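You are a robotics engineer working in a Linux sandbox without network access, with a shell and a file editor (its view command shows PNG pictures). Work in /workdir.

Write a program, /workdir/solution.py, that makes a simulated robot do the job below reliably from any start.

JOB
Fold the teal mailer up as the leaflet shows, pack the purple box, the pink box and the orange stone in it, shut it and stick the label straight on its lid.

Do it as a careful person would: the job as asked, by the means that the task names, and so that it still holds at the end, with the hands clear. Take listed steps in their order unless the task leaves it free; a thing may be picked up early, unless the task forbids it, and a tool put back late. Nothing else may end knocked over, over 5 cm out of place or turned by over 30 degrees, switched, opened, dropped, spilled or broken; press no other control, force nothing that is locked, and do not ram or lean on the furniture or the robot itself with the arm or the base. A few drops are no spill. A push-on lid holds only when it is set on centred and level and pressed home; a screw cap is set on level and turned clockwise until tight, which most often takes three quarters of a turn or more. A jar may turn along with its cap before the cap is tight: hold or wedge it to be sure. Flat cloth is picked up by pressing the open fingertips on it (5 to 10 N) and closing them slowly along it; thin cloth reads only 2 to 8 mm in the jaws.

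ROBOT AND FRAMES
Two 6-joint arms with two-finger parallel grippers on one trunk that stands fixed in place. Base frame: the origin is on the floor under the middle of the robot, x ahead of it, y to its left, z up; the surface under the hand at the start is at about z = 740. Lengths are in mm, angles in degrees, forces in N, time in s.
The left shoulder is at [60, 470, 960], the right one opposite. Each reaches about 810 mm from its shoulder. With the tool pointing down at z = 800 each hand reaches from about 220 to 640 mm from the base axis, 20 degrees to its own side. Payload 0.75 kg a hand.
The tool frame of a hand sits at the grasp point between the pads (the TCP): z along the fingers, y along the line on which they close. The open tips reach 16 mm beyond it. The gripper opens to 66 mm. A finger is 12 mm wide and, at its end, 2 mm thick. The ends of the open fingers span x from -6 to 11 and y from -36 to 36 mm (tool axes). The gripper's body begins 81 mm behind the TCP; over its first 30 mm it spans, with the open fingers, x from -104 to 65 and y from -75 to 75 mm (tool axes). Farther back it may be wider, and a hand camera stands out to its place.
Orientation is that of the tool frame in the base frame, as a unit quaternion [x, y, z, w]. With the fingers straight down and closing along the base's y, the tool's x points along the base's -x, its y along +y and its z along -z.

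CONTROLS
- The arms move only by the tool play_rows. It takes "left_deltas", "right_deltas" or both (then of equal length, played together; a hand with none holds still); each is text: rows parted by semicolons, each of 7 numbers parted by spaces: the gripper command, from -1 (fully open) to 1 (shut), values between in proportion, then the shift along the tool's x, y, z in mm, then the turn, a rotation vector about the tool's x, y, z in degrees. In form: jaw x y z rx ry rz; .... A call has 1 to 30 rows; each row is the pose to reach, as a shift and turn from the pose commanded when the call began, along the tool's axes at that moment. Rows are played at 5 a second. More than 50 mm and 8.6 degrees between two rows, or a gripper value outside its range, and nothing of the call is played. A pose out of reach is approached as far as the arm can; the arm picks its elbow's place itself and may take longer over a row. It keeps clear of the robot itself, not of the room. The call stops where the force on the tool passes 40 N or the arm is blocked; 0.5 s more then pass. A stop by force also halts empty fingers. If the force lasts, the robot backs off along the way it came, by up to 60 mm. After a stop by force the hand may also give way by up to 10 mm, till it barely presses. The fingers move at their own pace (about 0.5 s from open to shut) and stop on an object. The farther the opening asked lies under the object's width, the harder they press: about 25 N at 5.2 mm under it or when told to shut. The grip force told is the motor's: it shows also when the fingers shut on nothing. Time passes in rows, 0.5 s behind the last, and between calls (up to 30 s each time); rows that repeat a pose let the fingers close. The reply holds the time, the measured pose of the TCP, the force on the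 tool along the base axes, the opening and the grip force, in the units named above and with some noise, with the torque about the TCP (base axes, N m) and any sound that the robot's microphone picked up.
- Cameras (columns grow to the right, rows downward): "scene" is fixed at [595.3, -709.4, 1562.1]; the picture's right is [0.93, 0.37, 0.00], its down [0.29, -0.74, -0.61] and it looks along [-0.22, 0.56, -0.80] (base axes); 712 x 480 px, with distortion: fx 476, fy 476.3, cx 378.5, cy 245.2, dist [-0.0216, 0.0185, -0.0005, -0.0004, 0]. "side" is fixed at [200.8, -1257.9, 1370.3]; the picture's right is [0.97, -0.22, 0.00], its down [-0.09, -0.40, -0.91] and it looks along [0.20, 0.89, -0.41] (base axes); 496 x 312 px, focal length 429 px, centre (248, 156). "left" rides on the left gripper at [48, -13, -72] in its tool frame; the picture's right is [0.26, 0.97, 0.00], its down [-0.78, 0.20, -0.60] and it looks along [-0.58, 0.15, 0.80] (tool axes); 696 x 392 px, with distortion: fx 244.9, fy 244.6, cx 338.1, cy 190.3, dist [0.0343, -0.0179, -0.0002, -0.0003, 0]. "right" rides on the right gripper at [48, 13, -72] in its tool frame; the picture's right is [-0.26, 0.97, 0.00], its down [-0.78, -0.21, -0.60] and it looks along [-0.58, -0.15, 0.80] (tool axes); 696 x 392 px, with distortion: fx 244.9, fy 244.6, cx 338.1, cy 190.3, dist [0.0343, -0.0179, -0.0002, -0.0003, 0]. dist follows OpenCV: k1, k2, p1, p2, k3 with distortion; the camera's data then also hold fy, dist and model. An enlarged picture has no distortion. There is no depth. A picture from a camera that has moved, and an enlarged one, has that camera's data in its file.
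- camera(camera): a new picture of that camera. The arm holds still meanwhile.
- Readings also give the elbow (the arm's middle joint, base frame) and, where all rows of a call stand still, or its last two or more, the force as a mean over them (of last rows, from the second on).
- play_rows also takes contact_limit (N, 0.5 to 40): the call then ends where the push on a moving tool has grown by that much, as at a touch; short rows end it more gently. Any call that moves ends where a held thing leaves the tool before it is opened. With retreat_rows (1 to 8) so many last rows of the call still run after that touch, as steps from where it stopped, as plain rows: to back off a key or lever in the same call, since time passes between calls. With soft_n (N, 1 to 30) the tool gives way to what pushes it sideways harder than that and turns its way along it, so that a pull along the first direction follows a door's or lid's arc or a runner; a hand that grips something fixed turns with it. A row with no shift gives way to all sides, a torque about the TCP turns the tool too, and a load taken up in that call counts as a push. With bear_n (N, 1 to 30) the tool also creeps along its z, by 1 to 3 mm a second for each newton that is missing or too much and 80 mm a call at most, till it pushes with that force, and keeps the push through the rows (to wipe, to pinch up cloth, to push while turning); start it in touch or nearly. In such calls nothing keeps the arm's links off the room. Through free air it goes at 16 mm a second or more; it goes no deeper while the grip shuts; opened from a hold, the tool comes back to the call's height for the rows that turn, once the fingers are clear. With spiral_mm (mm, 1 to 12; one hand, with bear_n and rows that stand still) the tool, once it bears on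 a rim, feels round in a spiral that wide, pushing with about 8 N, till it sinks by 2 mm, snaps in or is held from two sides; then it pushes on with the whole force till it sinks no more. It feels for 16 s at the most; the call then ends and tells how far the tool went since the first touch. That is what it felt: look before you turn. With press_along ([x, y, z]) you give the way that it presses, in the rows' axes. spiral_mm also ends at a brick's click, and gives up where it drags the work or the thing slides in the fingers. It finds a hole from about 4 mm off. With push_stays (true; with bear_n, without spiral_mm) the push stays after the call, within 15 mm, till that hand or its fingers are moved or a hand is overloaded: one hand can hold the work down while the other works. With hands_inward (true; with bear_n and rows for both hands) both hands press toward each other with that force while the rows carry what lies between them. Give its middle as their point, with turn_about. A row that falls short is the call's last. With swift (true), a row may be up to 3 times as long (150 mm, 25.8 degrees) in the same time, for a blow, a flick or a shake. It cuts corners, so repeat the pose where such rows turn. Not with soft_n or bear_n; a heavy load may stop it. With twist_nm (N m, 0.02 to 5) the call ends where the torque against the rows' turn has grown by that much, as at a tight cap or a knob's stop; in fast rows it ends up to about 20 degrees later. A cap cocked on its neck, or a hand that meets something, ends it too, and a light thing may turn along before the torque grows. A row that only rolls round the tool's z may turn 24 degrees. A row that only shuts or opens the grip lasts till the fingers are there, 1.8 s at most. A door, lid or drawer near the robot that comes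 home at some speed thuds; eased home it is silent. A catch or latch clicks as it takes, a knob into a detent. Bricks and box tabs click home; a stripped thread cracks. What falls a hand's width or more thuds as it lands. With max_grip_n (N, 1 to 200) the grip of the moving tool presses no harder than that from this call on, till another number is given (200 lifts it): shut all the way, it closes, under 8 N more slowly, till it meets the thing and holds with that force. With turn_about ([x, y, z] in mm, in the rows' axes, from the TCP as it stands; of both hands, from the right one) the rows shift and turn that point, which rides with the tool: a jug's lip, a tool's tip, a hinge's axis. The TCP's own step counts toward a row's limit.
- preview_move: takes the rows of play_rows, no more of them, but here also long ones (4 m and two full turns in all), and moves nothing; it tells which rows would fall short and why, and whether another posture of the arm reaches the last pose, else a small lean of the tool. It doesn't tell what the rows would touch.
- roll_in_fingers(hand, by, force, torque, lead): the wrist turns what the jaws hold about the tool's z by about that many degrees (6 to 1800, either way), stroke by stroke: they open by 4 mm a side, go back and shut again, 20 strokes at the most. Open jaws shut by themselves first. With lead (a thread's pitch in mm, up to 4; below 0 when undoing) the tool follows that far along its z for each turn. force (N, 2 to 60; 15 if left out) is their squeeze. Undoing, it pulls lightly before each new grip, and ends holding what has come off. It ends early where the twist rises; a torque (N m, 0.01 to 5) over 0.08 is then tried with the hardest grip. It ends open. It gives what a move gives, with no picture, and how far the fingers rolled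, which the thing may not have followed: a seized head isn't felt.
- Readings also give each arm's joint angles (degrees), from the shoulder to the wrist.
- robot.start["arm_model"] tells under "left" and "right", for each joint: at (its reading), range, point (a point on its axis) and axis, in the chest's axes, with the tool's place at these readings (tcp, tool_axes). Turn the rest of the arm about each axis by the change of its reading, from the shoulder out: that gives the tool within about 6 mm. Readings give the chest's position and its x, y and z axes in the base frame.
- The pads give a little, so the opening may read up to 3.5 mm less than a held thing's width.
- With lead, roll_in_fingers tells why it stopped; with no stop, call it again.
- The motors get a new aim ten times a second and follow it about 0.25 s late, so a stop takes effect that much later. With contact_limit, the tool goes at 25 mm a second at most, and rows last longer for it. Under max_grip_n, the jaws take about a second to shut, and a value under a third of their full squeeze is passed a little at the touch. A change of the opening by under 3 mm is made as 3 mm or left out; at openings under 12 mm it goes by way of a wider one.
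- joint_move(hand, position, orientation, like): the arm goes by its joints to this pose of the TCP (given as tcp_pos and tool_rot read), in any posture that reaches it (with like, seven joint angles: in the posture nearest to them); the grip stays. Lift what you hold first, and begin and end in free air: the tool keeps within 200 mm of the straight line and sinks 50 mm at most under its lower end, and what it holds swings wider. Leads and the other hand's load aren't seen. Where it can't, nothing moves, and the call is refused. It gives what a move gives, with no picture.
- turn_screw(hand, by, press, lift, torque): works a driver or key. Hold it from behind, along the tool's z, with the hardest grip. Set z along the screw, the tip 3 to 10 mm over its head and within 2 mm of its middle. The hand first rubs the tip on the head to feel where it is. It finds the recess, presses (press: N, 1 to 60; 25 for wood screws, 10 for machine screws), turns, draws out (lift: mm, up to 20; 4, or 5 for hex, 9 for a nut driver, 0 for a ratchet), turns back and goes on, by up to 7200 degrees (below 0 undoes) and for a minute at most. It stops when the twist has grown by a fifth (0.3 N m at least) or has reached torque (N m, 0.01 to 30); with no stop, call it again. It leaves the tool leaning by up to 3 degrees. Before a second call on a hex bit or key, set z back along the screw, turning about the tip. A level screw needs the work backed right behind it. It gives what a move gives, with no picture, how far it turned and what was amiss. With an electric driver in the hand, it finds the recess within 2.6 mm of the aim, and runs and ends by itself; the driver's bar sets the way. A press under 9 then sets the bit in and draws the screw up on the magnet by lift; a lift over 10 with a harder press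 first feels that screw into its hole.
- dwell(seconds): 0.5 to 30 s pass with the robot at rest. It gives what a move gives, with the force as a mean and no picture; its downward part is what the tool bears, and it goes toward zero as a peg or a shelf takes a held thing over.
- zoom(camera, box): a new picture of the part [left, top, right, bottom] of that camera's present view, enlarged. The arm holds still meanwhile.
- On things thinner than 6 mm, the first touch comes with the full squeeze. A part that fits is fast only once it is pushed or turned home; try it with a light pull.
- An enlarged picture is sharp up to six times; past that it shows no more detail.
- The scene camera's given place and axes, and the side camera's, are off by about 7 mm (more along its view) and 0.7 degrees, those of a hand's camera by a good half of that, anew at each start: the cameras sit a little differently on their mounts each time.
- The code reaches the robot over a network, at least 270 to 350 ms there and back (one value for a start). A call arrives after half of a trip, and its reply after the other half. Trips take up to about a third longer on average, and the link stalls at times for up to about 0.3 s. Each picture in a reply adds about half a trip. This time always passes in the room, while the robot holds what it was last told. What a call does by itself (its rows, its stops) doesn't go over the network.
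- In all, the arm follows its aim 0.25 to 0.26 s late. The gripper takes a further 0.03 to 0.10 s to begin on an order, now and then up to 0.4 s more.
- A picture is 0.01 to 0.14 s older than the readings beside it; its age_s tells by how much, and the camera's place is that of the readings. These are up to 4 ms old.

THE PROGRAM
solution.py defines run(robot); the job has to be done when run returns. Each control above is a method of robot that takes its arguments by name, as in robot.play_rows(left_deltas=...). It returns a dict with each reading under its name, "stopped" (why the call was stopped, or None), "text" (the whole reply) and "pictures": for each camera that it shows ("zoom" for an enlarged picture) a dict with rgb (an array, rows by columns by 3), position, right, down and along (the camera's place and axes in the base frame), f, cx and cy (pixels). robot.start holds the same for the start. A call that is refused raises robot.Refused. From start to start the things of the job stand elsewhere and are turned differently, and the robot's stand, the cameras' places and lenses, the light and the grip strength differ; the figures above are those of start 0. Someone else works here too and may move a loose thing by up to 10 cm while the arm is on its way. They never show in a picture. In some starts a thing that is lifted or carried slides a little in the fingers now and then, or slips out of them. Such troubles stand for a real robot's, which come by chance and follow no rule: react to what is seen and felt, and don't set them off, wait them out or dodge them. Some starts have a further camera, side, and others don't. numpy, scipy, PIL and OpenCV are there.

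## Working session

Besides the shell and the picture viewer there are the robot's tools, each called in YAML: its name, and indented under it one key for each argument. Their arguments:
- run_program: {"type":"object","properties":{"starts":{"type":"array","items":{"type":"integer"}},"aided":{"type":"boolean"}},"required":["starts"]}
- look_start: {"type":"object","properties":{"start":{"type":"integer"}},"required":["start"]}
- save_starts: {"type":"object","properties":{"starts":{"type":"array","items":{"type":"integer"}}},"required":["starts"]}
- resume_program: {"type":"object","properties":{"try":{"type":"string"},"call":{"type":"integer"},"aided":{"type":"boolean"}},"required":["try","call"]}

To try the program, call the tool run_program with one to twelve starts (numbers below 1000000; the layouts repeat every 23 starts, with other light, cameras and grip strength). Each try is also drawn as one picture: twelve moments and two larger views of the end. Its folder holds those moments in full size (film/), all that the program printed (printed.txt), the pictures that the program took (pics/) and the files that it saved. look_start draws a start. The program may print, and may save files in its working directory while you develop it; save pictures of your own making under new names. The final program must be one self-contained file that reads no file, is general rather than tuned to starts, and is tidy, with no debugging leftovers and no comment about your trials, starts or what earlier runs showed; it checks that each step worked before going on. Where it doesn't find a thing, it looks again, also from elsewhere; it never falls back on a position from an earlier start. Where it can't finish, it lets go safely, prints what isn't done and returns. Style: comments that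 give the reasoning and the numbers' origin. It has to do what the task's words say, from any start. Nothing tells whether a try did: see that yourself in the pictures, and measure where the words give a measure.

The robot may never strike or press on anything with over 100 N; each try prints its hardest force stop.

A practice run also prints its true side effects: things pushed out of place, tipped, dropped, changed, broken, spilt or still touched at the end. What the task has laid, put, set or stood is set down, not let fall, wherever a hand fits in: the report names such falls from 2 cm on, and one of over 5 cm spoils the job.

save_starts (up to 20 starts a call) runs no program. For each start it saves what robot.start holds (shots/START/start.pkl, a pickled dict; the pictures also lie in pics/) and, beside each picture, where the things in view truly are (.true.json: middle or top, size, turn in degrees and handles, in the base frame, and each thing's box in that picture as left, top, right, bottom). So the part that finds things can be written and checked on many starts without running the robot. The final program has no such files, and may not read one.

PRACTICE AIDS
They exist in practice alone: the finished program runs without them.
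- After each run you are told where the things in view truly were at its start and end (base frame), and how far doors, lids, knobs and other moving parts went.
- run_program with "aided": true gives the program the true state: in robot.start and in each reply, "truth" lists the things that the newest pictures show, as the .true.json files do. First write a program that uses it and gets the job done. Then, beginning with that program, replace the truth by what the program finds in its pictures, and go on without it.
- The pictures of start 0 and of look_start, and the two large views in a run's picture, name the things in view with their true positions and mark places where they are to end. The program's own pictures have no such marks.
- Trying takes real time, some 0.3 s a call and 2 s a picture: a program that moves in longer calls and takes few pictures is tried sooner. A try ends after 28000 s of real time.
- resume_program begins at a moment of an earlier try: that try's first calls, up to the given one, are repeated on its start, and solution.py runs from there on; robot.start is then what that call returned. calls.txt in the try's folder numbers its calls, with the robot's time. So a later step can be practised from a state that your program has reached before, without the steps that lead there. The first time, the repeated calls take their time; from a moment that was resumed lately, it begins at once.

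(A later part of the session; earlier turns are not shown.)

View /workdir/m.png

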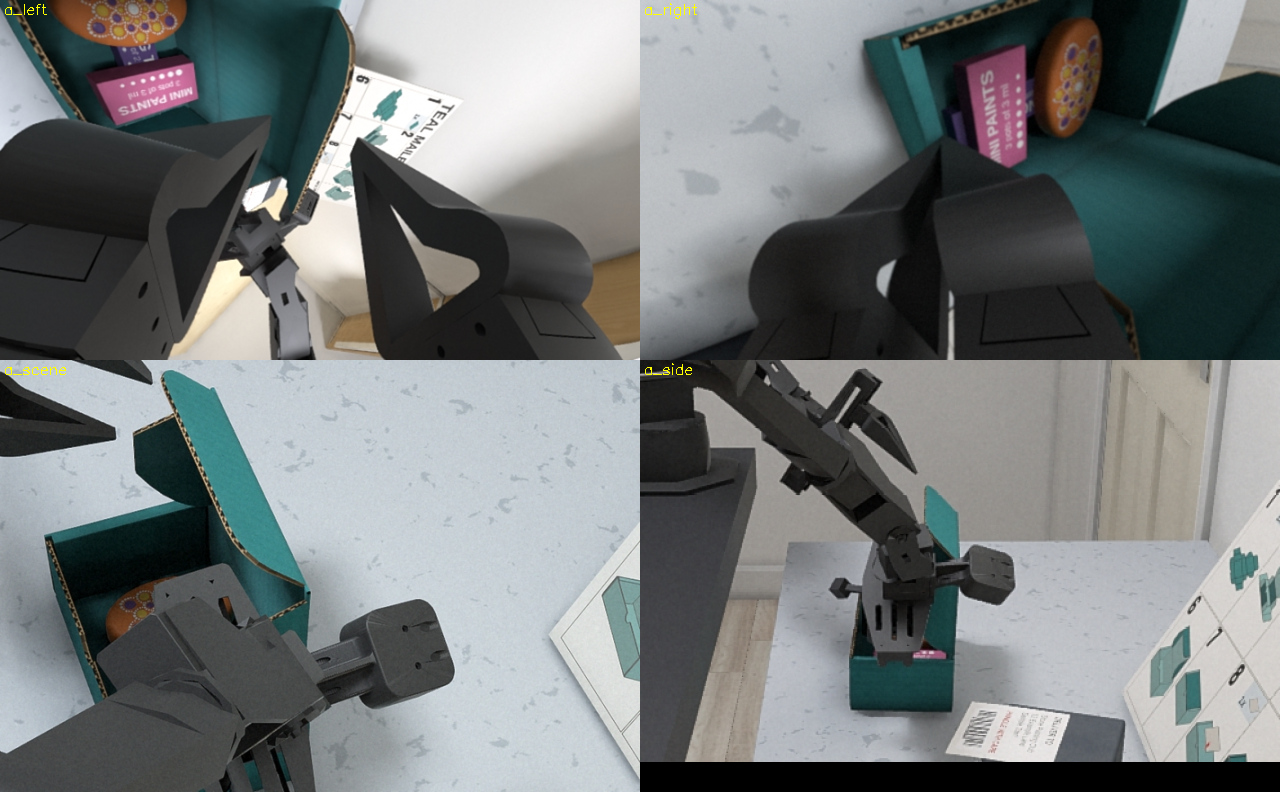

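```bash
cd /workdir && grep -n -A12 "def pushing" src/a_base.py; grep -n -A32 "    def go" src/a_base.py; grep -n "lift_off\|self.press(" src/*.py
cat > probe.py <<'E'
import numpy as np, cv2
from scipy.spatial.transform import Rotation as Ro
MODE='up'
def run(robot):
    s=robot.start; R=Ro.from_quat(s['right_tool_rot']).as_matrix(); up=R.T@np.array([0,0,1.]); back=np.array([0,0,-1.])
    def show(r,t):
        r2=robot.camera(camera='right'); T={t['name']:t for t in r2['truth']}
        print(t,r['right_tcp_pos'],r['right_ft_force'],[T[k]['centre'] for k in ('teal mailer','teal mailer right wall top') if k in T])
        cv2.imwrite(f'{t}.png',np.asarray(r2['pictures']['right']['rgb'])[...,::-1])
    def mv(*ds):
        return robot.play_rows(right_deltas='; '.join('1 '+' '.join(f'{v:.2f}' for v in d)+' 0 0 0' for d in ds))
    for k in range(5): show(mv(up*8,up*8),f'u{k}')
    for k in range(2): show(mv(up*10,up*20),f'v{k}')
E
cp probe.py solution.py
```

```text
250:    def pushing(self, station, force):
251-        """The station to aim at so that the tips, held back at this one, push with the force."""
252-        q = self.posture(*station[:2], self.q_aim)[0]
253-        tcp, R, points, axes = self.chain(q)
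254-        bend = np.degrees(np.cross(axes, tcp + R @ TIP - points) @ force / 1000 / STIFFNESS)
255-        tcp, R = self.true_pose(np.clip(q + bend, *(self.limits + [3, -3]).T), way=np.zeros(6))
256-        return (tcp + R @ TIP, R) + tuple(station[2:])
257-
258-
259-class Rig:
260-    """The robot, moved in true fingertip poses."""
261-
262-    def __init__(self, robot):
295:    def go(self, side, stations, step=30.0, turn=6.0, settle=False, glide=False, **options):
296-        """Lead a hand's fingertips through stations."""
297-        self.play(side, self.joint_path(self.arms[side], stations, step, turn, glide), settle, **options)
298-
299-    def anchor(self, side):
300-        """Rows count from the last command, which no reading tells. In free air a move by the joints sets it anew."""
301-        arm = self.arms[side]
302-        tcp, R = arm.command
303-        like = np.zeros(7)
304-        like[JOINTS] = arm.q_command
305-        try:
306-            self.call("joint_move", hand=side, position=tcp.tolist(), orientation=Rotation.from_matrix(R).as_quat().tolist(), like=like.tolist())
307-        except self.robot.Refused:
308-            pass
309-
310-    def play(self, side, path, settle=False, from_reading=False, free=True, **options):
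311-        """Play a joint path, leading each joint by what its friction will cost. In free air that lead is learnt on."""
312-        arm, commands = self.arms[side], []
313-        last = arm.q - arm.error[MOVE_PLAY] * arm.way if from_reading else arm.q_aim
314-        lead, way, run = arm.q_command - last, np.zeros(6), np.zeros(6)
315-        for q, jaw in path:
316-            change = q - last
317-            moving = np.abs(change) > 0.06
318-            run = np.where(moving, np.where(np.sign(change) == way, run, 0) + np.abs(change), run)
319-            way = np.where(moving, np.sign(change), way)
320-            last = np.where(moving, q, last)
321-            lead = np.where(moving, arm.lead(q, way) + arm.error[MOVE_PLAY] * way, lead)
322-            commands.append((q, last + lead, jaw))
323-        self.send(arm, commands, options)
324-        if free:
325-            way *= run > 1.5
326-            surprise = np.clip(arm.q_command - arm.q - arm.lead(arm.q, way), -0.5, 0.5)
327-            arm.extra_lead += 0.12 * surprise * np.array([way < 0, way > 0])
src/g_carry.py:83:    def lift_off(self, side):
src/h_fold.py:358:            self.press(holder, press, edge.out * edge.width / 80 - UP * (13 + edge.width / 36))
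src/h_fold.py:368:        (self.lift_off if press else self.let_go)(holder)
src/h_fold.py:512:                self.press(side, seat, -20 * UP)
src/i_lid.py:147:        self.press(other_side(side), hold)
src/i_lid.py:159:        self.lift_off(other_side(side))
src/i_lid.py:172:        self.lift_off(other_side(side))
src/j_label.py:107:        self.press(helper, self.choose(helper, self.tack_ways(helper, self.mailer), self.around(helper, PANELS), "tack the label"))
src/j_label.py:110:        self.lift_off(helper)
```

resume_program:
  try: "176_start162"
  call: 457
  aided: true

```text
start 162: the program ran to its end; ended at 1302 s after 14 calls; force stops 0; side effects: none; picture: runs/178_start162/film.png
truly, at the start (base frame, mm): teal mailer middle [351.0, 30.0, 741.0], turned -58.0 degrees; purple box middle [395.0, 363.0, 748.0], turned -48.0 degrees; teal mailer inside top [354.0, 32.0, 743.0], turned -58.0 degrees; pink box middle [281.0, -380.0, 748.0], turned -35.0 degrees; orange stone middle [314.0, -218.0, 749.0], turned 92.0 degrees; label middle [472.0, -249.0, 815.0], turned -108.0 degrees; label feeder middle [507.0, -260.0, 777.0], turned -108.0 degrees; teal mailer back wall middle [421.0, 73.0, 741.0], turned to -0.0 degrees (shut 90.0, open 0.0); teal mailer left outer wall middle [287.0, 135.0, 741.0], turned to -0.0 degrees (shut 90.0, open 0.0); teal mailer left back ear middle [360.0, 168.0, 741.0], turned to 0.0 degrees (shut 90.0, open 0.0); teal mailer front wall middle [282.0, -12.0, 741.0], turned to -0.0 degrees (shut 90.0, open 0.0); teal mailer left wall top middle [270.0, 162.0, 741.0], turned to 0.0 degrees (shut 90.0, open 0.0); teal mailer left front ear middle [224.0, 84.0, 741.0], turned to -0.0 degrees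 (shut 90.0, open 0.0); teal mailer lid middle [488.0, 115.0, 741.0], turned to -0.0 degrees (shut 90.0, open 0.0); teal mailer left inner wall middle [253.0, 189.0, 741.0], turned to 0.0 degrees (shut 90.0, open 0.0); teal mailer right outer wall middle [415.0, -74.0, 741.0], turned to -0.0 degrees (shut 90.0, open 0.0)
truly, at the end (base frame, mm): teal mailer middle [379.0, 16.0, 741.0], turned -93.0 degrees; purple box middle [388.0, 13.0, 751.0], turned -92.0 degrees; teal mailer inside top [383.0, 16.0, 743.0], turned -93.0 degrees; pink box middle [384.0, -19.0, 767.0], turned 176.0 degrees; orange stone middle [388.0, 47.0, 768.0], turned 86.0 degrees; label middle [472.0, -249.0, 815.0], turned -108.0 degrees; teal mailer right lid wing middle [407.0, -68.0, 851.0], turned to 88.5 degrees (shut 90.0, open 0.0); teal mailer right wall top middle [374.0, -74.0, 799.0], turned to 94.8 degrees (shut 90.0, open 0.0); teal mailer tuck flap middle [417.0, 14.0, 920.0], turned to 45.4 degrees (shut 90.0, open 0.0); teal mailer right outer wall middle [373.0, -78.0, 771.0], turned to 89.5 degrees (shut 90.0, open 0.0); teal mailer right inner wall middle [374.0, -70.0, 770.0], turned to 84.5 degrees (shut 90.0, open 0.0); teal mailer right front ear middle [344.0, -73.0, 769.0], turned to 89.4 degrees (shut 90.0, open 0.0); teal mailer right back ear middle [403.0, -76.0, 769.0], turned to 89.4 degrees (shut 90.0, open 0.0); teal mailer left lid wing middle [417.0, 97.0, 851.0], turned to 87.6 degrees (shut 90.0, open 0.0); teal mailer lid middle [433.0, 13.0, 850.0], turned to -0.8 degrees (shut 90.0, open 0.0); teal mailer front wall middle [326.0, 19.0, 770.0], turned to 89.4 degrees (shut 90.0, open 0.0)
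truly, parts that move: teal mailer back wall turns from 90 (shut) to 0 (open) degrees: -0 at the start, -0 to -0 on the way, -0 at the end; teal mailer left outer wall turns from 90 (shut) to 0 (open) degrees: -0 at the start, -0 to -0 on the way, -0 at the end; teal mailer left back ear turns from 90 (shut) to 0 (open) degrees: 0 at the start, 0 to 0 on the way, 0 at the end; teal mailer front wall turns from 90 (shut) to 0 (open) degrees: -0 at the start, -0 to 89.4 on the way, 89.4 at the end; teal mailer left wall top turns from 90 (shut) to 0 (open) degrees: 0 at the start, 0 to 0 on the way, 0 at the end; teal mailer left front ear turns from 90 (shut) to 0 (open) degrees: -0 at the start, -0 to -0 on the way, -0 at the end; teal mailer lid turns from 90 (shut) to 0 (open) degrees: -0 at the start, -0.8 to -0 on the way, -0.8 at the end; teal mailer left inner wall turns from 90 (shut) to 0 (open) degrees: 0 at the start, 0 to 0 on the way, 0 at the end
u0 [375.5, -71.7, 814.9] [3.0, 5.2, 12.3] [[386.0, 26.0, 745.0], [381.0, -67.0, 799.0]]
u1 [373.2, -73.9, 814.8] [3.8, 4.3, 6.5] [[382.0, 22.0, 741.0], [378.0, -69.0, 799.0]]
u2 [370.9, -77.3, 815.6] [3.6, 4.1, 3.1] [[380.0, 18.0, 741.0], [376.0, -72.0, 799.0]]
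u3 [368.6, -79.8, 815.9] [4.2, 5.1, -1.3] [[379.0, 16.0, 741.0], [374.0, -74.0, 799.0]]
u4 [366.2, -82.7, 818.1] [1.5, 1.4, -4.0] [[379.0, 16.0, 741.0], [374.0, -74.0, 799.0]]
v0 [365.6, -83.2, 836.6] [0.2, -0.2, -3.7] [[379.0, 16.0, 741.0], [374.0, -74.0, 799.0]]
v1 [367.0, -81.7, 856.7] [0.0, 0.6, -3.0] [[379.0, 16.0, 741.0], [374.0, -74.0, 799.0]]
```

```bash
cd /workdir && cp cand_176.py solution.py
```

```text
(no output)
```

```bash
cd /workdir && cat > probe.py <<'E'
import numpy as np, cv2
from scipy.spatial.transform import Rotation as Ro
MODE='up'
def run(robot):
    s=robot.start; R=Ro.from_quat(s['right_tool_rot']).as_matrix(); up=R.T@np.array([0,0,1.]); back=np.array([0,0,-1.])
    def show(r,t):
        r2=robot.camera(camera='right'); T={t['name']:t for t in r2['truth']}
        print(t,r['right_tcp_pos'],r['right_ft_force'],[T[k]['centre'] for k in ('teal mailer','teal mailer right wall top') if k in T])
        cv2.imwrite(f'{t}.png',np.asarray(r2['pictures']['right']['rgb'])[...,::-1])
    def mv(*ds):
        return robot.play_rows(right_deltas='; '.join('1 '+' '.join(f'{v:.2f}' for v in d)+' 0 0 0' for d in ds))
    un=R.T@np.array([10,15,38.])
    if MODE=='up': show(mv(un,un+up*27,un+up*53,un+up*80),'up')
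    else: show(mv(un,un+back*20,un+back*40,un+back*40+up*23,un+back*40+up*46),'back')
E
cp probe.py solution.py; sed -n 275,294p src/a_base.py; sed -n 350,372p src/h_fold.py; sed -n 500,520p src/h_fold.py; sed -n 85,125p src/j_label.py
```

```text
        return self.reply

    def joint_path(self, arm, stations, step, turn, glide):
        """Joint angles and jaw, row by row, through stations (tip, axes[, jaw]) on straight lines.

        The jaw takes its new value as the hand sets out for a station, or glides to it on the way."""
        (tip, R), q, jaw, rows = arm.aim(), arm.q_aim, arm.jaw, []
        for station in stations:
            goal, Q = np.asarray(station[0], float), station[1]
            before, jaw = jaw, station[2] if len(station) > 2 else jaw
            swing, spread = turn_of(R.T @ Q), (jaw - before) * glide
            n = max(1, int(np.ceil(max(np.linalg.norm(goal - tip) / step, np.linalg.norm(swing) / turn, 33 * abs(spread) / step) - 0.01)))
            for f in np.arange(1, n + 1) / n:
                q, miss = arm.posture(tip + (goal - tip) * f, R @ turned(swing * f), q)
                if miss > 30:      # a little less is met only in drawing back, where it does no harm
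                    raise Trouble(f"the {arm.side} hand cannot reach {np.round(goal)}")
                rows.append((q, jaw - spread * (1 - f)))
            tip, R = goal, Q
        return rows

            self.go(holder, pinch[2:], free=False)
        if pinch and "front ear" not in name:
            self.hoist_under(side, work, holder)
        if pinch and press:
            self.let_go(holder)
        if press:
            # The table's friction has to take up the push, which grows with the length of the crease.
            edge = edges(self.mailer, name)[0]
            self.press(holder, press, edge.out * edge.width / 80 - UP * (13 + edge.width / 36))
        else:
            self.bear_down(holder, 10)
        if not pinch:
            self.go(side, work[1:2], step=15, settle=True)
        if "front ear" in name:
            self.push_round(side, name, work, self.mailer.angles[name] - 25)
        else:
            self.sweep(side, name, work)
        self.mailer = self.mailer.folded({name: rest_of(name)})
        (self.lift_off if press else self.let_go)(holder)
        self.locate(name)
        if self.mailer.angles[name] < rest_of(name) - 10:
            raise Trouble(f"the {name} has not stayed up")

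            if stations is None:
                raise Trouble(f"the {side} hand has no room to roll the side")
        self.clicks = 0
        for _ in range(3):       # a click is not always picked up, so in the end the pictures have to tell
            if stations:
                self.latch(side, stations)
            latched = self.clicks >= 2
            # The tray may have twisted round the other hand, and the walls may lean until the tabs have caught.
            self.mailer = rolled(self.mailer, TAG_OF[side])
            self.locate(*["front", "back"] * (not latched), sides=[side])
            seat = self.on_wall(side, seat_ways)
            if seat:
                self.press(side, seat, -20 * UP)
                self.go(side, seat[::-1], step=10, free=False)
            if latched:
                break
            stations = self.clicks < 2 and self.on_wall(side, rock_ways)
        self.mailer = rolled(self.mailer, TAG_OF[side])
        self.seated.add(side)

    def hold_wall(self, side):
        raise Trouble("the label is not on the lid")

    def lay_label(self):
        self.spot_label()
        side, stations, _ = self.staged(self.plan_label, "bring the label")
        _, at, grip, up, over, laid, _ = stations
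        helper = other_side(side)
        self.approach(side, stations)
        self.go(side, [at], step=8, settle=True)
        self.go(side, [grip] * 4, step=5, glide=True, max_grip_n=200)
        self.go(side, [raised(grip, 25)], step=3)
        self.go(side, [up], step=8)
        self.travel(side, over)
        self.go(side, [raised(laid, 40)], step=15)
        for tries_left in range(5, -1, -1):
            self.go(side, [laid], step=4, turn=3, settle=True)
            middle, off, turn = self.see_label(helper)
            if not tries_left or (abs(off[0]) < 5 and abs(off[1]) < 2 and abs(turn) < 1.3):
                break
            tip, R = self.arms[side].tip()
            tip = middle - 0.7 * self.mailer.axes @ off + about_z(turn) @ (tip - middle)       # the whole step would overshoot
            laid = (vec(*tip[:2], laid[0][2]), about_z(turn) @ R, SHUT)
        self.press(helper, self.choose(helper, self.tack_ways(helper, self.mailer), self.around(helper, PANELS), "tack the label"))
        self.go(side, [backed(laid, 0, jaw_for(10))] * 3)
        self.go(side, [backed(laid, 40, jaw_for(10))], step=3)
        self.lift_off(helper)
        self.park(side)
        del self.things["label"]

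    def smooth_ways(self, side):
        """Ways to dab the whole label, from the tack outwards. Wiping would drag the light box along."""
        spots = [(x, y) for y in (35, 0, -35) for x in (0, -21, -41, 21, 41)]
        for cost, (_, (_, R, _)) in self.tack_ways(side, self.mailer):
            dabs = [(self.mailer.at(*STUCK + (x, y, y / 30 - 2)), R, SHUT) for x, y in spots]
            yield cost + 40 * (1 + R[2, 2]), [raised(dabs[0], 60)] + dabs

    def smooth(self):
        self.locate()
        _, side, stations = cheapest((cost, side, stations) for side in SIDES
                                     for cost, stations in [self.best(side, self.smooth_ways(side), self.around(side, PANELS, others=[]))])
        if stations is None:
```

resume_program:
  try: "176_start162"
  call: 457
  aided: true

```text
start 162: the program ran to its end; ended at 1292 s after 2 calls; force stops 0; side effects: parcel right roll is still touched; picture: runs/179_start162/film.png
truly, at the start (base frame, mm): teal mailer middle [351.0, 30.0, 741.0], turned -58.0 degrees; purple box middle [395.0, 363.0, 748.0], turned -48.0 degrees; teal mailer inside top [354.0, 32.0, 743.0], turned -58.0 degrees; pink box middle [281.0, -380.0, 748.0], turned -35.0 degrees; orange stone middle [314.0, -218.0, 749.0], turned 92.0 degrees; label middle [472.0, -249.0, 815.0], turned -108.0 degrees; label feeder middle [507.0, -260.0, 777.0], turned -108.0 degrees; teal mailer back wall middle [421.0, 73.0, 741.0], turned to -0.0 degrees (shut 90.0, open 0.0); teal mailer left outer wall middle [287.0, 135.0, 741.0], turned to -0.0 degrees (shut 90.0, open 0.0); teal mailer left back ear middle [360.0, 168.0, 741.0], turned to 0.0 degrees (shut 90.0, open 0.0); teal mailer front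 wall middle [282.0, -12.0, 741.0], turned to -0.0 degrees (shut 90.0, open 0.0); teal mailer left wall top middle [270.0, 162.0, 741.0], turned to 0.0 degrees (shut 90.0, open 0.0); teal mailer left front ear middle [224.0, 84.0, 741.0], turned to -0.0 degrees (shut 90.0, open 0.0); teal mailer lid middle [488.0, 115.0, 741.0], turned to -0.0 degrees (shut 90.0, open 0.0); teal mailer left inner wall middle [253.0, 189.0, 741.0], turned to 0.0 degrees (shut 90.0, open 0.0); teal mailer right outer wall middle [415.0, -74.0, 741.0], turned to -0.0 degrees (shut 90.0, open 0.0)
truly, at the end (base frame, mm): teal mailer middle [380.0, -1.0, 784.0], turned -90.0 degrees; purple box middle [391.0, 11.0, 788.0], turned -90.0 degrees; teal mailer inside top [384.0, 0.0, 785.0], turned -90.0 degrees; pink box middle [391.0, 6.0, 809.0], turned 178.0 degrees; orange stone middle [391.0, 64.0, 782.0], turned 86.0 degrees; label middle [472.0, -249.0, 815.0], turned -108.0 degrees; teal mailer right wall top middle [382.0, -56.0, 876.0], turned to 94.2 degrees (shut 90.0, open 0.0); teal mailer right outer wall middle [381.0, -72.0, 852.0], turned to 89.5 degrees (shut 90.0, open 0.0); teal mailer right inner wall middle [381.0, -66.0, 848.0], turned to 85.0 degrees (shut 90.0, open 0.0); teal mailer right front ear middle [351.0, -69.0, 850.0], turned to 89.4 degrees (shut 90.0, open 0.0); teal mailer tuck flap middle [425.0, 77.0, 943.0], turned to 45.4 degrees (shut 90.0, open 0.0); teal mailer right back ear middle [411.0, -70.0, 848.0], turned to 89.4 degrees (shut 90.0, open 0.0); teal mailer right lid wing middle [418.0, -27.0, 918.0], turned to 88.5 degrees (shut 90.0, open 0.0); teal mailer lid middle [439.0, 46.0, 880.0], turned to -0.8 degrees (shut 90.0, open 0.0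); teal mailer front wall middle [328.0, 13.0, 812.0], turned to 89.4 degrees (shut 90.0, open 0.0); teal mailer back wall middle [434.0, 11.0, 809.0], turned to 89.2 degrees (shut 90.0, open 0.0)
truly, parts that move: teal mailer back wall turns from 90 (shut) to 0 (open) degrees: -0 at the start, -0 to 89.2 on the way, 89.2 at the end; teal mailer left outer wall turns from 90 (shut) to 0 (open) degrees: -0 at the start, -0 to -0 on the way, -0 at the end; teal mailer left back ear turns from 90 (shut) to 0 (open) degrees: 0 at the start, 0 to 0 on the way, 0 at the end; teal mailer front wall turns from 90 (shut) to 0 (open) degrees: -0 at the start, -0 to 89.4 on the way, 89.4 at the end; teal mailer left wall top turns from 90 (shut) to 0 (open) degrees: 0 at the start, 0 to 0 on the way, 0 at the end; teal mailer left front ear turns from 90 (shut) to 0 (open) degrees: -0 at the start, -0 to -0 on the way, -0 at the end; teal mailer lid turns from 90 (shut) to 0 (open) degrees: -0 at the start, -0.8 to -0 on the way, -0.8 at the end; teal mailer left inner wall turns from 90 (shut) to 0 (open) degrees: 0 at the start, 0 to 0 on the way, 0 at the end
up [378.1, -63.4, 889.5] [0.0, 0.9, -3.7] [[380.0, -1.0, 784.0], [382.0, -56.0, 876.0]]
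```

```bash
cd /workdir && sed "s/^MODE='up'/MODE='back'/" probe.py > solution.py
```

```text
(no output)
```

resume_program:
  try: "176_start162"
  call: 457
  aided: true

```text
start 162: the program ran to its end; ended at 1292 s after 2 calls; force stops 0; side effects: parcel right roll is still touched; picture: runs/180_start162/film.png
truly, at the start (base frame, mm): teal mailer middle [351.0, 30.0, 741.0], turned -58.0 degrees; purple box middle [395.0, 363.0, 748.0], turned -48.0 degrees; teal mailer inside top [354.0, 32.0, 743.0], turned -58.0 degrees; pink box middle [281.0, -380.0, 748.0], turned -35.0 degrees; orange stone middle [314.0, -218.0, 749.0], turned 92.0 degrees; label middle [472.0, -249.0, 815.0], turned -108.0 degrees; label feeder middle [507.0, -260.0, 777.0], turned -108.0 degrees; teal mailer back wall middle [421.0, 73.0, 741.0], turned to -0.0 degrees (shut 90.0, open 0.0); teal mailer left outer wall middle [287.0, 135.0, 741.0], turned to -0.0 degrees (shut 90.0, open 0.0); teal mailer left back ear middle [360.0, 168.0, 741.0], turned to 0.0 degrees (shut 90.0, open 0.0); teal mailer front wall middle [282.0, -12.0, 741.0], turned to -0.0 degrees (shut 90.0, open 0.0); teal mailer left wall top middle [270.0, 162.0, 741.0], turned to 0.0 degrees (shut 90.0, open 0.0); teal mailer left front ear middle [224.0, 84.0, 741.0], turned to -0.0 degrees (shut 90.0, open 0.0); teal mailer lid middle [488.0, 115.0, 741.0], turned to -0.0 degrees (shut 90.0, open 0.0); teal mailer left inner wall middle [253.0, 189.0, 741.0], turned to 0.0 degrees (shut 90.0, open 0.0); teal mailer right outer wall middle [415.0, -74.0, 741.0], turned to -0.0 degrees (shut 90.0, open 0.0)
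truly, at the end (base frame, mm): teal mailer middle [379.0, -23.0, 786.0], turned -90.0 degrees; purple box middle [390.0, -6.0, 787.0], turned -89.0 degrees; teal mailer inside top [383.0, -22.0, 787.0], turned -90.0 degrees; pink box middle [390.0, -9.0, 807.0], turned 177.0 degrees; orange stone middle [390.0, 42.0, 782.0], turned 86.0 degrees; label middle [472.0, -249.0, 815.0], turned -108.0 degrees; teal mailer right wall top middle [381.0, -76.0, 879.0], turned to 94.2 degrees (shut 90.0, open 0.0); teal mailer right outer wall middle [380.0, -92.0, 855.0], turned to 89.5 degrees (shut 90.0, open 0.0); teal mailer right inner wall middle [380.0, -86.0, 851.0], turned to 85.1 degrees (shut 90.0, open 0.0); teal mailer right front ear middle [351.0, -90.0, 853.0], turned to 89.4 degrees (shut 90.0, open 0.0); teal mailer tuck flap middle [424.0, 58.0, 943.0], turned to 45.4 degrees (shut 90.0, open 0.0); teal mailer right back ear middle [410.0, -91.0, 851.0], turned to 89.4 degrees (shut 90.0, open 0.0); teal mailer right lid wing middle [417.0, -46.0, 920.0], turned to 88.5 degrees (shut 90.0, open 0.0); teal mailer lid middle [438.0, 26.0, 881.0], turned to -0.8 degrees (shut 90.0, open 0.0); teal mailer left lid wing middle [417.0, 101.0, 844.0], turned to 87.3 degrees (shut 90.0, open 0.0); teal mailer front wall middle [327.0, -9.0, 813.0], turned to 89.4 degrees (shut 90.0, open 0.0)
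truly, parts that move: teal mailer back wall turns from 90 (shut) to 0 (open) degrees: -0 at the start, -0 to -0 on the way, -0 at the end; teal mailer left outer wall turns from 90 (shut) to 0 (open) degrees: -0 at the start, -0 to -0 on the way, -0 at the end; teal mailer left back ear turns from 90 (shut) to 0 (open) degrees: 0 at the start, 0 to 0 on the way, 0 at the end; teal mailer front wall turns from 90 (shut) to 0 (open) degrees: -0 at the start, -0 to 89.4 on the way, 89.4 at the end; teal mailer left wall top turns from 90 (shut) to 0 (open) degrees: 0 at the start, 0 to 0 on the way, 0 at the end; teal mailer left front ear turns from 90 (shut) to 0 (open) degrees: -0 at the start, -0 to -0 on the way, -0 at the end; teal mailer lid turns from 90 (shut) to 0 (open) degrees: -0 at the start, -0.8 to -0 on the way, -0.8 at the end; teal mailer left inner wall turns from 90 (shut) to 0 (open) degrees: 0 at the start, 0 to 0 on the way, 0 at the end
back [377.2, -82.9, 892.2] [-0.2, 1.0, -3.8] [[379.0, -23.0, 786.0], [381.0, -77.0, 878.0]]
```

```bash
cd /workdir && cp cand_176.py solution.py
```

```text
(no output)
```

```bash
cd /workdir && grep -n "62.5" cand_158.py; cat > probe.py <<'E'
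import numpy as np, cv2
from scipy.spatial.transform import Rotation as Ro
ORDER='slow out outlow press'
def run(robot):
    s=robot.start; R=Ro.from_quat(s['right_tool_rot']).as_matrix(); up=R.T@np.array([0,0,1.]); out=R.T@np.array([0,-1.,0]); un=R.T@np.array([10,15,38.])
    def show(r,t):
        r2=robot.camera(camera='right'); T={t['name']:t for t in r2['truth']}; w=T['teal mailer right wall top']['centre']
        print(t,r['right_tcp_pos'],r['right_ft_force'],T['teal mailer']['centre'],w); return w[2]>803
    def mv(*ds):
        return robot.play_rows(right_deltas='; '.join('1 '+' '.join(f'{v:.2f}' for v in d)+' 0 0 0' for d in ds))
    def lin(*legs):
        p=np.zeros(3); rows=[]
        for d,n in legs: rows+=[p+d*(k+1)/n for k in range(n)]; p=p+d
        return mv(*rows)
    M={'slow':lambda:lin((un,8),(0*un,5),(up*10,5),(up*15,2)),
       'out':lambda:lin((un,2),(out*20+up*4,7),(up*21,2)),
       'outlow':lambda:lin((un*.8,2),(un*.2+out*20,7),(up*25,3)),
       'press':lambda:lin((un+out*25,10),(up*25,3))}
    for k in ORDER.split():
        if not show(M[k](),k): return
        show(lin((-up*25,4),(-un,6)),'  down')
E
cp probe.py solution.py
```

```text
445:        "flap": ("lid", (0, 211.7), (0, 1), mirrored([(78, 213), (78, 240), (76, 250), (71, 257.5), (63, 262.5), (54, 264)])),
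2376:        station = (mailer.at(s * 91, -10, 62.5), leaning(s * mailer.axes[:, 0], lean, 0, roll), SHUT)
```

resume_program:
  try: "176_start162"
  call: 457
  aided: true

```text
start 162: the program ran to its end; ended at 1302 s after 6 calls; force stops 0; side effects: none; picture: runs/181_start162/film.png
truly, at the start (base frame, mm): teal mailer middle [351.0, 30.0, 741.0], turned -58.0 degrees; purple box middle [395.0, 363.0, 748.0], turned -48.0 degrees; teal mailer inside top [354.0, 32.0, 743.0], turned -58.0 degrees; pink box middle [281.0, -380.0, 748.0], turned -35.0 degrees; orange stone middle [314.0, -218.0, 749.0], turned 92.0 degrees; label middle [472.0, -249.0, 815.0], turned -108.0 degrees; label feeder middle [507.0, -260.0, 777.0], turned -108.0 degrees; teal mailer back wall middle [421.0, 73.0, 741.0], turned to -0.0 degrees (shut 90.0, open 0.0); teal mailer left outer wall middle [287.0, 135.0, 741.0], turned to -0.0 degrees (shut 90.0, open 0.0); teal mailer left back ear middle [360.0, 168.0, 741.0], turned to 0.0 degrees (shut 90.0, open 0.0); teal mailer front wall middle [282.0, -12.0, 741.0], turned to -0.0 degrees (shut 90.0, open 0.0); teal mailer left wall top middle [270.0, 162.0, 741.0], turned to 0.0 degrees (shut 90.0, open 0.0); teal mailer left front ear middle [224.0, 84.0, 741.0], turned to -0.0 degrees (shut 90.0, open 0.0); teal mailer lid middle [488.0, 115.0, 741.0], turned to -0.0 degrees (shut 90.0, open 0.0); teal mailer left inner wall middle [253.0, 189.0, 741.0], turned to 0.0 degrees (shut 90.0, open 0.0); teal mailer right outer wall middle [415.0, -74.0, 741.0], turned to -0.0 degrees (shut 90.0, open 0.0)
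truly, at the end (base frame, mm): teal mailer middle [384.0, 25.0, 741.0], turned -91.0 degrees; purple box middle [393.0, 23.0, 751.0], turned -90.0 degrees; teal mailer inside top [388.0, 25.0, 743.0], turned -91.0 degrees; pink box middle [390.0, -9.0, 767.0], turned 178.0 degrees; orange stone middle [392.0, 59.0, 768.0], turned 88.0 degrees; label middle [472.0, -249.0, 815.0], turned -108.0 degrees; teal mailer right wall top middle [382.0, -65.0, 799.0], turned to 94.2 degrees (shut 90.0, open 0.0); teal mailer right lid wing middle [415.0, -58.0, 851.0], turned to 88.4 degrees (shut 90.0, open 0.0); teal mailer right outer wall middle [381.0, -68.0, 771.0], turned to 89.5 degrees (shut 90.0, open 0.0); teal mailer right inner wall middle [382.0, -61.0, 771.0], turned to 85.1 degrees (shut 90.0, open 0.0); teal mailer right front ear middle [352.0, -64.0, 769.0], turned to 89.4 degrees (shut 90.0, open 0.0); teal mailer tuck flap middle [421.0, 24.0, 919.0], turned to 45.3 degrees (shut 90.0, open 0.0); teal mailer right back ear middle [411.0, -65.0, 769.0], turned to 89.4 degrees (shut 90.0, open 0.0); teal mailer left lid wing middle [419.0, 107.0, 851.0], turned to 87.5 degrees (shut 90.0, open 0.0); teal mailer lid middle [438.0, 24.0, 850.0], turned to -0.7 degrees (shut 90.0, open 0.0); teal mailer front wall middle [331.0, 26.0, 770.0], turned to 89.4 degrees (shut 90.0, open 0.0)
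truly, parts that move: teal mailer back wall turns from 90 (shut) to 0 (open) degrees: -0 at the start, -0 to -0 on the way, -0 at the end; teal mailer left outer wall turns from 90 (shut) to 0 (open) degrees: -0 at the start, -0 to -0 on the way, -0 at the end; teal mailer left back ear turns from 90 (shut) to 0 (open) degrees: 0 at the start, 0 to 0 on the way, 0 at the end; teal mailer front wall turns from 90 (shut) to 0 (open) degrees: -0 at the start, -0 to 89.4 on the way, 89.4 at the end; teal mailer left wall top turns from 90 (shut) to 0 (open) degrees: 0 at the start, 0 to 0 on the way, 0 at the end; teal mailer left front ear turns from 90 (shut) to 0 (open) degrees: -0 at the start, -0 to -0 on the way, -0 at the end; teal mailer lid turns from 90 (shut) to 0 (open) degrees: -0 at the start, -0.8 to -0 on the way, -0.7 at the end; teal mailer left inner wall turns from 90 (shut) to 0 (open) degrees: 0 at the start, 0 to 0 on the way, 0 at the end
slow [375.1, -69.0, 835.3] [-0.4, -0.1, -3.1] [379.0, 20.0, 753.0] [379.0, -63.0, 820.0]
  down [375.1, -69.2, 815.2] [-0.8, -3.3, 25.1] [384.0, 26.0, 741.0] [382.0, -63.0, 799.0]
out [374.8, -86.1, 838.8] [0.0, -0.1, -3.1] [384.0, 25.0, 741.0] [382.0, -65.0, 799.0]
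```

```bash
cd /workdir && cp cand_176.py solution.py
```

```text
(no output)
```

```bash
cd /workdir && sed -i "s/^    for k in ORDER.split():/    M['real']=lambda:lin((un,1),(out*20+up*3,4),(up*25,1)); M['high']=lambda:lin((un+up*5,1),(out*20+up*3,4),(up*20,1)); M['short']=lambda:lin((un,1),(out*11+up*2,3),(up*25,1))\n&/" probe.py && sed "s/^ORDER=.*/ORDER='real out press'/" probe.py > solution.py
```

```text
(no output)
```

resume_program:
  try: "176_start162"
  call: 457
  aided: true

```text
start 162: the program ran to its end; ended at 1299 s after 6 calls; force stops 0; side effects: none; picture: runs/182_start162/film.png
truly, at the start (base frame, mm): teal mailer middle [351.0, 30.0, 741.0], turned -58.0 degrees; purple box middle [395.0, 363.0, 748.0], turned -48.0 degrees; teal mailer inside top [354.0, 32.0, 743.0], turned -58.0 degrees; pink box middle [281.0, -380.0, 748.0], turned -35.0 degrees; orange stone middle [314.0, -218.0, 749.0], turned 92.0 degrees; label middle [472.0, -249.0, 815.0], turned -108.0 degrees; label feeder middle [507.0, -260.0, 777.0], turned -108.0 degrees; teal mailer back wall middle [421.0, 73.0, 741.0], turned to -0.0 degrees (shut 90.0, open 0.0); teal mailer left outer wall middle [287.0, 135.0, 741.0], turned to -0.0 degrees (shut 90.0, open 0.0); teal mailer left back ear middle [360.0, 168.0, 741.0], turned to 0.0 degrees (shut 90.0, open 0.0); teal mailer front wall middle [282.0, -12.0, 741.0], turned to -0.0 degrees (shut 90.0, open 0.0); teal mailer left wall top middle [270.0, 162.0, 741.0], turned to 0.0 degrees (shut 90.0, open 0.0); teal mailer left front ear middle [224.0, 84.0, 741.0], turned to -0.0 degrees (shut 90.0, open 0.0); teal mailer lid middle [488.0, 115.0, 741.0], turned to -0.0 degrees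 (shut 90.0, open 0.0); teal mailer left inner wall middle [253.0, 189.0, 741.0], turned to 0.0 degrees (shut 90.0, open 0.0); teal mailer right outer wall middle [415.0, -74.0, 741.0], turned to -0.0 degrees (shut 90.0, open 0.0)
truly, at the end (base frame, mm): teal mailer middle [383.0, 5.0, 741.0], turned -91.0 degrees; purple box middle [393.0, 3.0, 751.0], turned -90.0 degrees; teal mailer inside top [387.0, 4.0, 743.0], turned -91.0 degrees; pink box middle [390.0, -29.0, 767.0], turned 178.0 degrees; orange stone middle [392.0, 38.0, 768.0], turned 88.0 degrees; label middle [472.0, -249.0, 815.0], turned -108.0 degrees; teal mailer right lid wing middle [415.0, -79.0, 851.0], turned to 88.4 degrees (shut 90.0, open 0.0); teal mailer right wall top middle [381.0, -86.0, 799.0], turned to 94.3 degrees (shut 90.0, open 0.0); teal mailer right outer wall middle [381.0, -89.0, 771.0], turned to 89.5 degrees (shut 90.0, open 0.0); teal mailer right inner wall middle [381.0, -82.0, 771.0], turned to 85.0 degrees (shut 90.0, open 0.0); teal mailer right front ear middle [351.0, -85.0, 769.0], turned to 89.4 degrees (shut 90.0, open 0.0); teal mailer right back ear middle [411.0, -86.0, 769.0], turned to 89.4 degrees (shut 90.0, open 0.0); teal mailer tuck flap middle [421.0, 4.0, 919.0], turned to 45.3 degrees (shut 90.0, open 0.0); teal mailer left lid wing middle [418.0, 87.0, 851.0], turned to 87.5 degrees (shut 90.0, open 0.0); teal mailer lid middle [437.0, 3.0, 850.0], turned to -0.8 degrees (shut 90.0, open 0.0); teal mailer front wall middle [330.0, 6.0, 770.0], turned to 89.4 degrees (shut 90.0, open 0.0)
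truly, parts that move: teal mailer back wall turns from 90 (shut) to 0 (open) degrees: -0 at the start, -0 to -0 on the way, -0 at the end; teal mailer left outer wall turns from 90 (shut) to 0 (open) degrees: -0 at the start, -0 to -0 on the way, -0 at the end; teal mailer left back ear turns from 90 (shut) to 0 (open) degrees: 0 at the start, 0 to 0 on the way, 0 at the end; teal mailer front wall turns from 90 (shut) to 0 (open) degrees: -0 at the start, -0 to 89.4 on the way, 89.4 at the end; teal mailer left wall top turns from 90 (shut) to 0 (open) degrees: 0 at the start, 0 to 0 on the way, 0 at the end; teal mailer left front ear turns from 90 (shut) to 0 (open) degrees: -0 at the start, -0 to -0 on the way, -0 at the end; teal mailer lid turns from 90 (shut) to 0 (open) degrees: -0 at the start, -0.8 to -0 on the way, -0.8 at the end; teal mailer left inner wall turns from 90 (shut) to 0 (open) degrees: 0 at the start, 0 to 0 on the way, 0 at the end
real [374.6, -85.8, 840.1] [-0.6, -0.3, -2.8] [378.0, 1.0, 756.0] [379.0, -80.0, 825.0]
  down [373.6, -89.8, 815.5] [-0.5, -2.6, 24.4] [383.0, 5.0, 741.0] [382.0, -84.0, 799.0]
out [374.9, -106.0, 844.1] [0.6, -0.2, -3.5] [383.0, 5.0, 741.0] [381.0, -86.0, 799.0]
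```

```bash
cd /workdir && sed "s/^ORDER=.*/ORDER='high short real'/" probe.py > solution.py
```

```text
(no output)
```

resume_program:
  try: "176_start162"
  call: 457
  aided: true

```text
start 162: the program ran to its end; ended at 1298 s after 6 calls; force stops 0; side effects: none; picture: runs/183_start162/film.png
truly, at the start (base frame, mm): teal mailer middle [351.0, 30.0, 741.0], turned -58.0 degrees; purple box middle [395.0, 363.0, 748.0], turned -48.0 degrees; teal mailer inside top [354.0, 32.0, 743.0], turned -58.0 degrees; pink box middle [281.0, -380.0, 748.0], turned -35.0 degrees; orange stone middle [314.0, -218.0, 749.0], turned 92.0 degrees; label middle [472.0, -249.0, 815.0], turned -108.0 degrees; label feeder middle [507.0, -260.0, 777.0], turned -108.0 degrees; teal mailer back wall middle [421.0, 73.0, 741.0], turned to -0.0 degrees (shut 90.0, open 0.0); teal mailer left outer wall middle [287.0, 135.0, 741.0], turned to -0.0 degrees (shut 90.0, open 0.0); teal mailer left back ear middle [360.0, 168.0, 741.0], turned to 0.0 degrees (shut 90.0, open 0.0); teal mailer front wall middle [282.0, -12.0, 741.0], turned to -0.0 degrees (shut 90.0, open 0.0); teal mailer left wall top middle [270.0, 162.0, 741.0], turned to 0.0 degrees (shut 90.0, open 0.0); teal mailer left front ear middle [224.0, 84.0, 741.0], turned to -0.0 degrees (shut 90.0, open 0.0); teal mailer lid middle [488.0, 115.0, 741.0], turned to -0.0 degrees (shut 90.0, open 0.0); teal mailer left inner wall middle [253.0, 189.0, 741.0], turned to 0.0 degrees (shut 90.0, open 0.0); teal mailer right outer wall middle [415.0, -74.0, 741.0], turned to -0.0 degrees (shut 90.0, open 0.0)
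truly, at the end (base frame, mm): teal mailer middle [382.0, 3.0, 741.0], turned -91.0 degrees; purple box middle [391.0, 1.0, 751.0], turned -90.0 degrees; teal mailer inside top [386.0, 3.0, 743.0], turned -91.0 degrees; pink box middle [388.0, -31.0, 767.0], turned 178.0 degrees; orange stone middle [390.0, 37.0, 768.0], turned 88.0 degrees; label middle [472.0, -249.0, 815.0], turned -108.0 degrees; teal mailer right lid wing middle [413.0, -80.0, 851.0], turned to 88.4 degrees (shut 90.0, open 0.0); teal mailer right wall top middle [380.0, -87.0, 799.0], turned to 93.5 degrees (shut 90.0, open 0.0); teal mailer right outer wall middle [380.0, -90.0, 771.0], turned to 89.5 degrees (shut 90.0, open 0.0); teal mailer right inner wall middle [380.0, -83.0, 771.0], turned to 85.8 degrees (shut 90.0, open 0.0); teal mailer right front ear middle [350.0, -86.0, 769.0], turned to 89.5 degrees (shut 90.0, open 0.0); teal mailer right back ear middle [410.0, -87.0, 769.0], turned to 89.4 degrees (shut 90.0, open 0.0); teal mailer tuck flap middle [420.0, 3.0, 919.0], turned to 45.3 degrees (shut 90.0, open 0.0); teal mailer left lid wing middle [417.0, 86.0, 851.0], turned to 87.5 degrees (shut 90.0, open 0.0); teal mailer lid middle [436.0, 2.0, 850.0], turned to -0.7 degrees (shut 90.0, open 0.0); teal mailer front wall middle [329.0, 5.0, 770.0], turned to 89.4 degrees (shut 90.0, open 0.0)
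truly, parts that move: teal mailer back wall turns from 90 (shut) to 0 (open) degrees: -0 at the start, -0 to -0 on the way, -0 at the end; teal mailer left outer wall turns from 90 (shut) to 0 (open) degrees: -0 at the start, -0 to -0 on the way, -0 at the end; teal mailer left back ear turns from 90 (shut) to 0 (open) degrees: 0 at the start, 0 to 0 on the way, 0 at the end; teal mailer front wall turns from 90 (shut) to 0 (open) degrees: -0 at the start, -0 to 89.4 on the way, 89.4 at the end; teal mailer left wall top turns from 90 (shut) to 0 (open) degrees: 0 at the start, 0 to 0 on the way, 0 at the end; teal mailer left front ear turns from 90 (shut) to 0 (open) degrees: -0 at the start, -0 to -0 on the way, -0 at the end; teal mailer lid turns from 90 (shut) to 0 (open) degrees: -0 at the start, -0.8 to -0 on the way, -0.7 at the end; teal mailer left inner wall turns from 90 (shut) to 0 (open) degrees: 0 at the start, 0 to 0 on the way, 0 at the end
high [374.6, -86.0, 840.3] [-0.5, -0.1, -3.0] [378.0, 1.0, 756.0] [379.0, -81.0, 825.0]
  down [374.5, -90.7, 815.4] [-0.1, -2.4, 23.2] [382.0, 3.0, 741.0] [380.0, -86.0, 799.0]
short [374.6, -97.8, 845.7] [0.5, -0.3, -3.3] [382.0, 3.0, 741.0] [380.0, -87.0, 799.0]
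```

```bash
cd /workdir && cp cand_176.py solution.py; cat runs/176_start163/printed.txt | cut -c1-300; awk '$1>=380 && $1<=440' runs/176_start163/calls.txt | awk '{printf "%s:%s%s ", $1,$2,substr($4,1,1)}'; ls runs/176_start163/pics/*.png | sed 's/.*\///;s/.png//' | awk -F_ '$1>400' | tr '\n' ' '
```

```text
While packing the orange stone: the right arm stopped short: stopped in row 3 (right hand): the force on the tool passed its limit at 62 N (the readings are from after the stop); the commanded pose is now the measured one.
The mailer is folded, packed, shut and labelled.
380:1107.9c 381:1112.0p 382:1112.4c 383:1114.4p 384:1115.7p 385:1116.7p 386:1118.1p 387:1122.0p 388:1123.9p 389:1130.8p 390:1135.3p 391:1135.6c 392:1137.4p 393:1138.5p 394:1141.2p 395:1143.8p 396:1148.0p 397:1148.3c 398:1155.4p 399:1156.9p 400:1157.2c 401:1161.7p 402:1165.8p 403:1166.1c 404:1170.3p 405:1170.6c 406:1175.3p 407:1175.6c 408:1177.7p 409:1179.0p 410:1180.0p 411:1181.6p 412:1182.7j 413:1183.8j 414:1186.8p 415:1189.7p 416:1193.8p 417:1194.2c 418:1198.5p 419:1198.9c 420:1203.3p 421:1207.5p 422:1207.8c 423:1211.9p 424:1212.2c 425:1214.2p 426:1215.5p 427:1216.7p 428:1218.1p 429:1220.8p 430:1222.6p 431:1229.6p 432:1236.5p 433:1236.9c 434:1238.7p 435:1239.7p 436:1242.4p 437:1245.0p 438:1250.8p 439:1251.2c 440:1256.3p 405_left 408_right 412_left 414_left 428_left 430_right 433_right 435_right 437_right 447_right 453_left 456_right 459_right 461_right 463_right 473_left 476_right 479_right 481_right 490_right 496_left 498_right 502_left 515_left 517_right 531_left 533_right 548_left 550_right 574_left 576_right 581_right 593_left 596_left 599_left 609_left 611_right 647_left 649_right 651_right 
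```

```bash
cd /workdir && cat > probe.py <<'E'
import numpy as np, cv2
from scipy.spatial.transform import Rotation as Ro
ORDER='press'
def run(robot):
    s=robot.start; R=Ro.from_quat(s['right_tool_rot']).as_matrix(); up=R.T@np.array([0,0,1.]); out=R.T@np.array([0,-1.,0]); fr=R.T@np.array([-1.,0,0]); un=R.T@np.array([10,15,38.])
    def show(r,t):
        r2=robot.zoom(camera='right',box=[260,90,400,190]); T={t['name']:t for t in r2['truth']}; w=T['teal mailer right wall top']['centre']
        im=np.asarray(r2['pictures']['zoom']['rgb'])[...,::-1]; show.n+=1; cv2.imwrite(f'z{show.n}_{t.strip()}.png',(255*(im/255.)**0.5).astype('uint8'))
        print(t,r['right_tcp_pos'],r['right_ft_force'],w); return w[2]>803
    show.n=0
    def mv(*ds):
        return robot.play_rows(right_deltas='; '.join('1 '+' '.join(f'{v:.2f}' for v in d)+' 0 0 0' for d in ds))
    def lin(*legs):
        p=np.zeros(3); rows=[]
        for d,n in legs: rows+=[p+d*(k+1)/n for k in range(n)]; p=p+d
        return mv(*rows)
    M={'press':lambda:lin((un+out*25,10),(up*25,3)),
       'up':lambda:lin((un,1),(up*25,1)),
       'drag':lambda:lin((un*.6+out*20,5),(un*.4,5),(up*25,3)),
       'front':lambda:lin((un+fr*25,10),(up*25,3)),
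       'tap':lambda:lin((un,1),(up*8,2),(-up*8,2),(-un*.6,4),(un*.6,1),(up*25,1))}
    if ZOOM: show(s,'start')
    for k in ORDER.split():
        if not show(M[k](),k): return
        show(lin((-up*25,4),(-un,6)),'  down')
ZOOM=1
E
sed "s/^ORDER=.*/ORDER='press up up'/" probe.py > solution.py
```

```text
(no output)
```

resume_program:
  try: "176_start162"
  call: 457
  aided: true

```text
start 162: the program ran to its end; ended at 1294 s after 3 calls; force stops 0; side effects: none; picture: runs/184_start162/film.png
truly, at the start (base frame, mm): teal mailer middle [351.0, 30.0, 741.0], turned -58.0 degrees; purple box middle [395.0, 363.0, 748.0], turned -48.0 degrees; teal mailer inside top [354.0, 32.0, 743.0], turned -58.0 degrees; pink box middle [281.0, -380.0, 748.0], turned -35.0 degrees; orange stone middle [314.0, -218.0, 749.0], turned 92.0 degrees; label middle [472.0, -249.0, 815.0], turned -108.0 degrees; label feeder middle [507.0, -260.0, 777.0], turned -108.0 degrees; teal mailer back wall middle [421.0, 73.0, 741.0], turned to -0.0 degrees (shut 90.0, open 0.0); teal mailer left outer wall middle [287.0, 135.0, 741.0], turned to -0.0 degrees (shut 90.0, open 0.0); teal mailer left back ear middle [360.0, 168.0, 741.0], turned to 0.0 degrees (shut 90.0, open 0.0); teal mailer front wall middle [282.0, -12.0, 741.0], turned to -0.0 degrees (shut 90.0, open 0.0); teal mailer left wall top middle [270.0, 162.0, 741.0], turned to 0.0 degrees (shut 90.0, open 0.0); teal mailer left front ear middle [224.0, 84.0, 741.0], turned to -0.0 degrees (shut 90.0, open 0.0); teal mailer lid middle [488.0, 115.0, 741.0], turned to -0.0 degrees (shut 90.0, open 0.0); teal mailer left inner wall middle [253.0, 189.0, 741.0], turned to 0.0 degrees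 (shut 90.0, open 0.0); teal mailer right outer wall middle [415.0, -74.0, 741.0], turned to -0.0 degrees (shut 90.0, open 0.0)
truly, at the end (base frame, mm): teal mailer middle [382.0, 9.0, 741.0], turned -93.0 degrees; purple box middle [392.0, 6.0, 751.0], turned -92.0 degrees; teal mailer inside top [386.0, 9.0, 743.0], turned -93.0 degrees; pink box middle [388.0, -27.0, 767.0], turned 176.0 degrees; orange stone middle [392.0, 40.0, 768.0], turned 86.0 degrees; label middle [472.0, -249.0, 815.0], turned -108.0 degrees; teal mailer right wall top middle [377.0, -81.0, 799.0], turned to 94.3 degrees (shut 90.0, open 0.0); teal mailer right lid wing middle [411.0, -75.0, 851.0], turned to 88.5 degrees (shut 90.0, open 0.0); teal mailer right outer wall middle [377.0, -84.0, 771.0], turned to 89.5 degrees (shut 90.0, open 0.0); teal mailer right inner wall middle [378.0, -77.0, 771.0], turned to 84.9 degrees (shut 90.0, open 0.0); teal mailer right front ear middle [348.0, -79.0, 769.0], turned to 89.4 degrees (shut 90.0, open 0.0); teal mailer right back ear middle [407.0, -83.0, 769.0], turned to 89.4 degrees (shut 90.0, open 0.0); teal mailer tuck flap middle [421.0, 7.0, 920.0], turned to 45.3 degrees (shut 90.0, open 0.0); teal mailer left lid wing middle [420.0, 90.0, 851.0], turned to 87.5 degrees (shut 90.0, open 0.0); teal mailer lid middle [437.0, 6.0, 850.0], turned to -0.8 degrees (shut 90.0, open 0.0); teal mailer front wall middle [330.0, 12.0, 770.0], turned to 89.4 degrees (shut 90.0, open 0.0)
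truly, parts that move: teal mailer back wall turns from 90 (shut) to 0 (open) degrees: -0 at the start, -0 to -0 on the way, -0 at the end; teal mailer left outer wall turns from 90 (shut) to 0 (open) degrees: -0 at the start, -0 to -0 on the way, -0 at the end; teal mailer left back ear turns from 90 (shut) to 0 (open) degrees: 0 at the start, 0 to 0 on the way, 0 at the end; teal mailer front wall turns from 90 (shut) to 0 (open) degrees: -0 at the start, -0 to 89.4 on the way, 89.4 at the end; teal mailer left wall top turns from 90 (shut) to 0 (open) degrees: 0 at the start, 0 to 0 on the way, 0 at the end; teal mailer left front ear turns from 90 (shut) to 0 (open) degrees: -0 at the start, -0 to -0 on the way, -0 at the end; teal mailer lid turns from 90 (shut) to 0 (open) degrees: -0 at the start, -0.8 to -0 on the way, -0.8 at the end; teal mailer left inner wall turns from 90 (shut) to 0 (open) degrees: 0 at the start, 0 to 0 on the way, 0 at the end
start [375.9, -68.5, 814.8] [2.4, 3.8, 19.7] [381.0, -63.0, 799.0]
press [374.5, -92.0, 840.3] [-0.4, 0.3, -2.5] [377.0, -81.0, 799.0]
```

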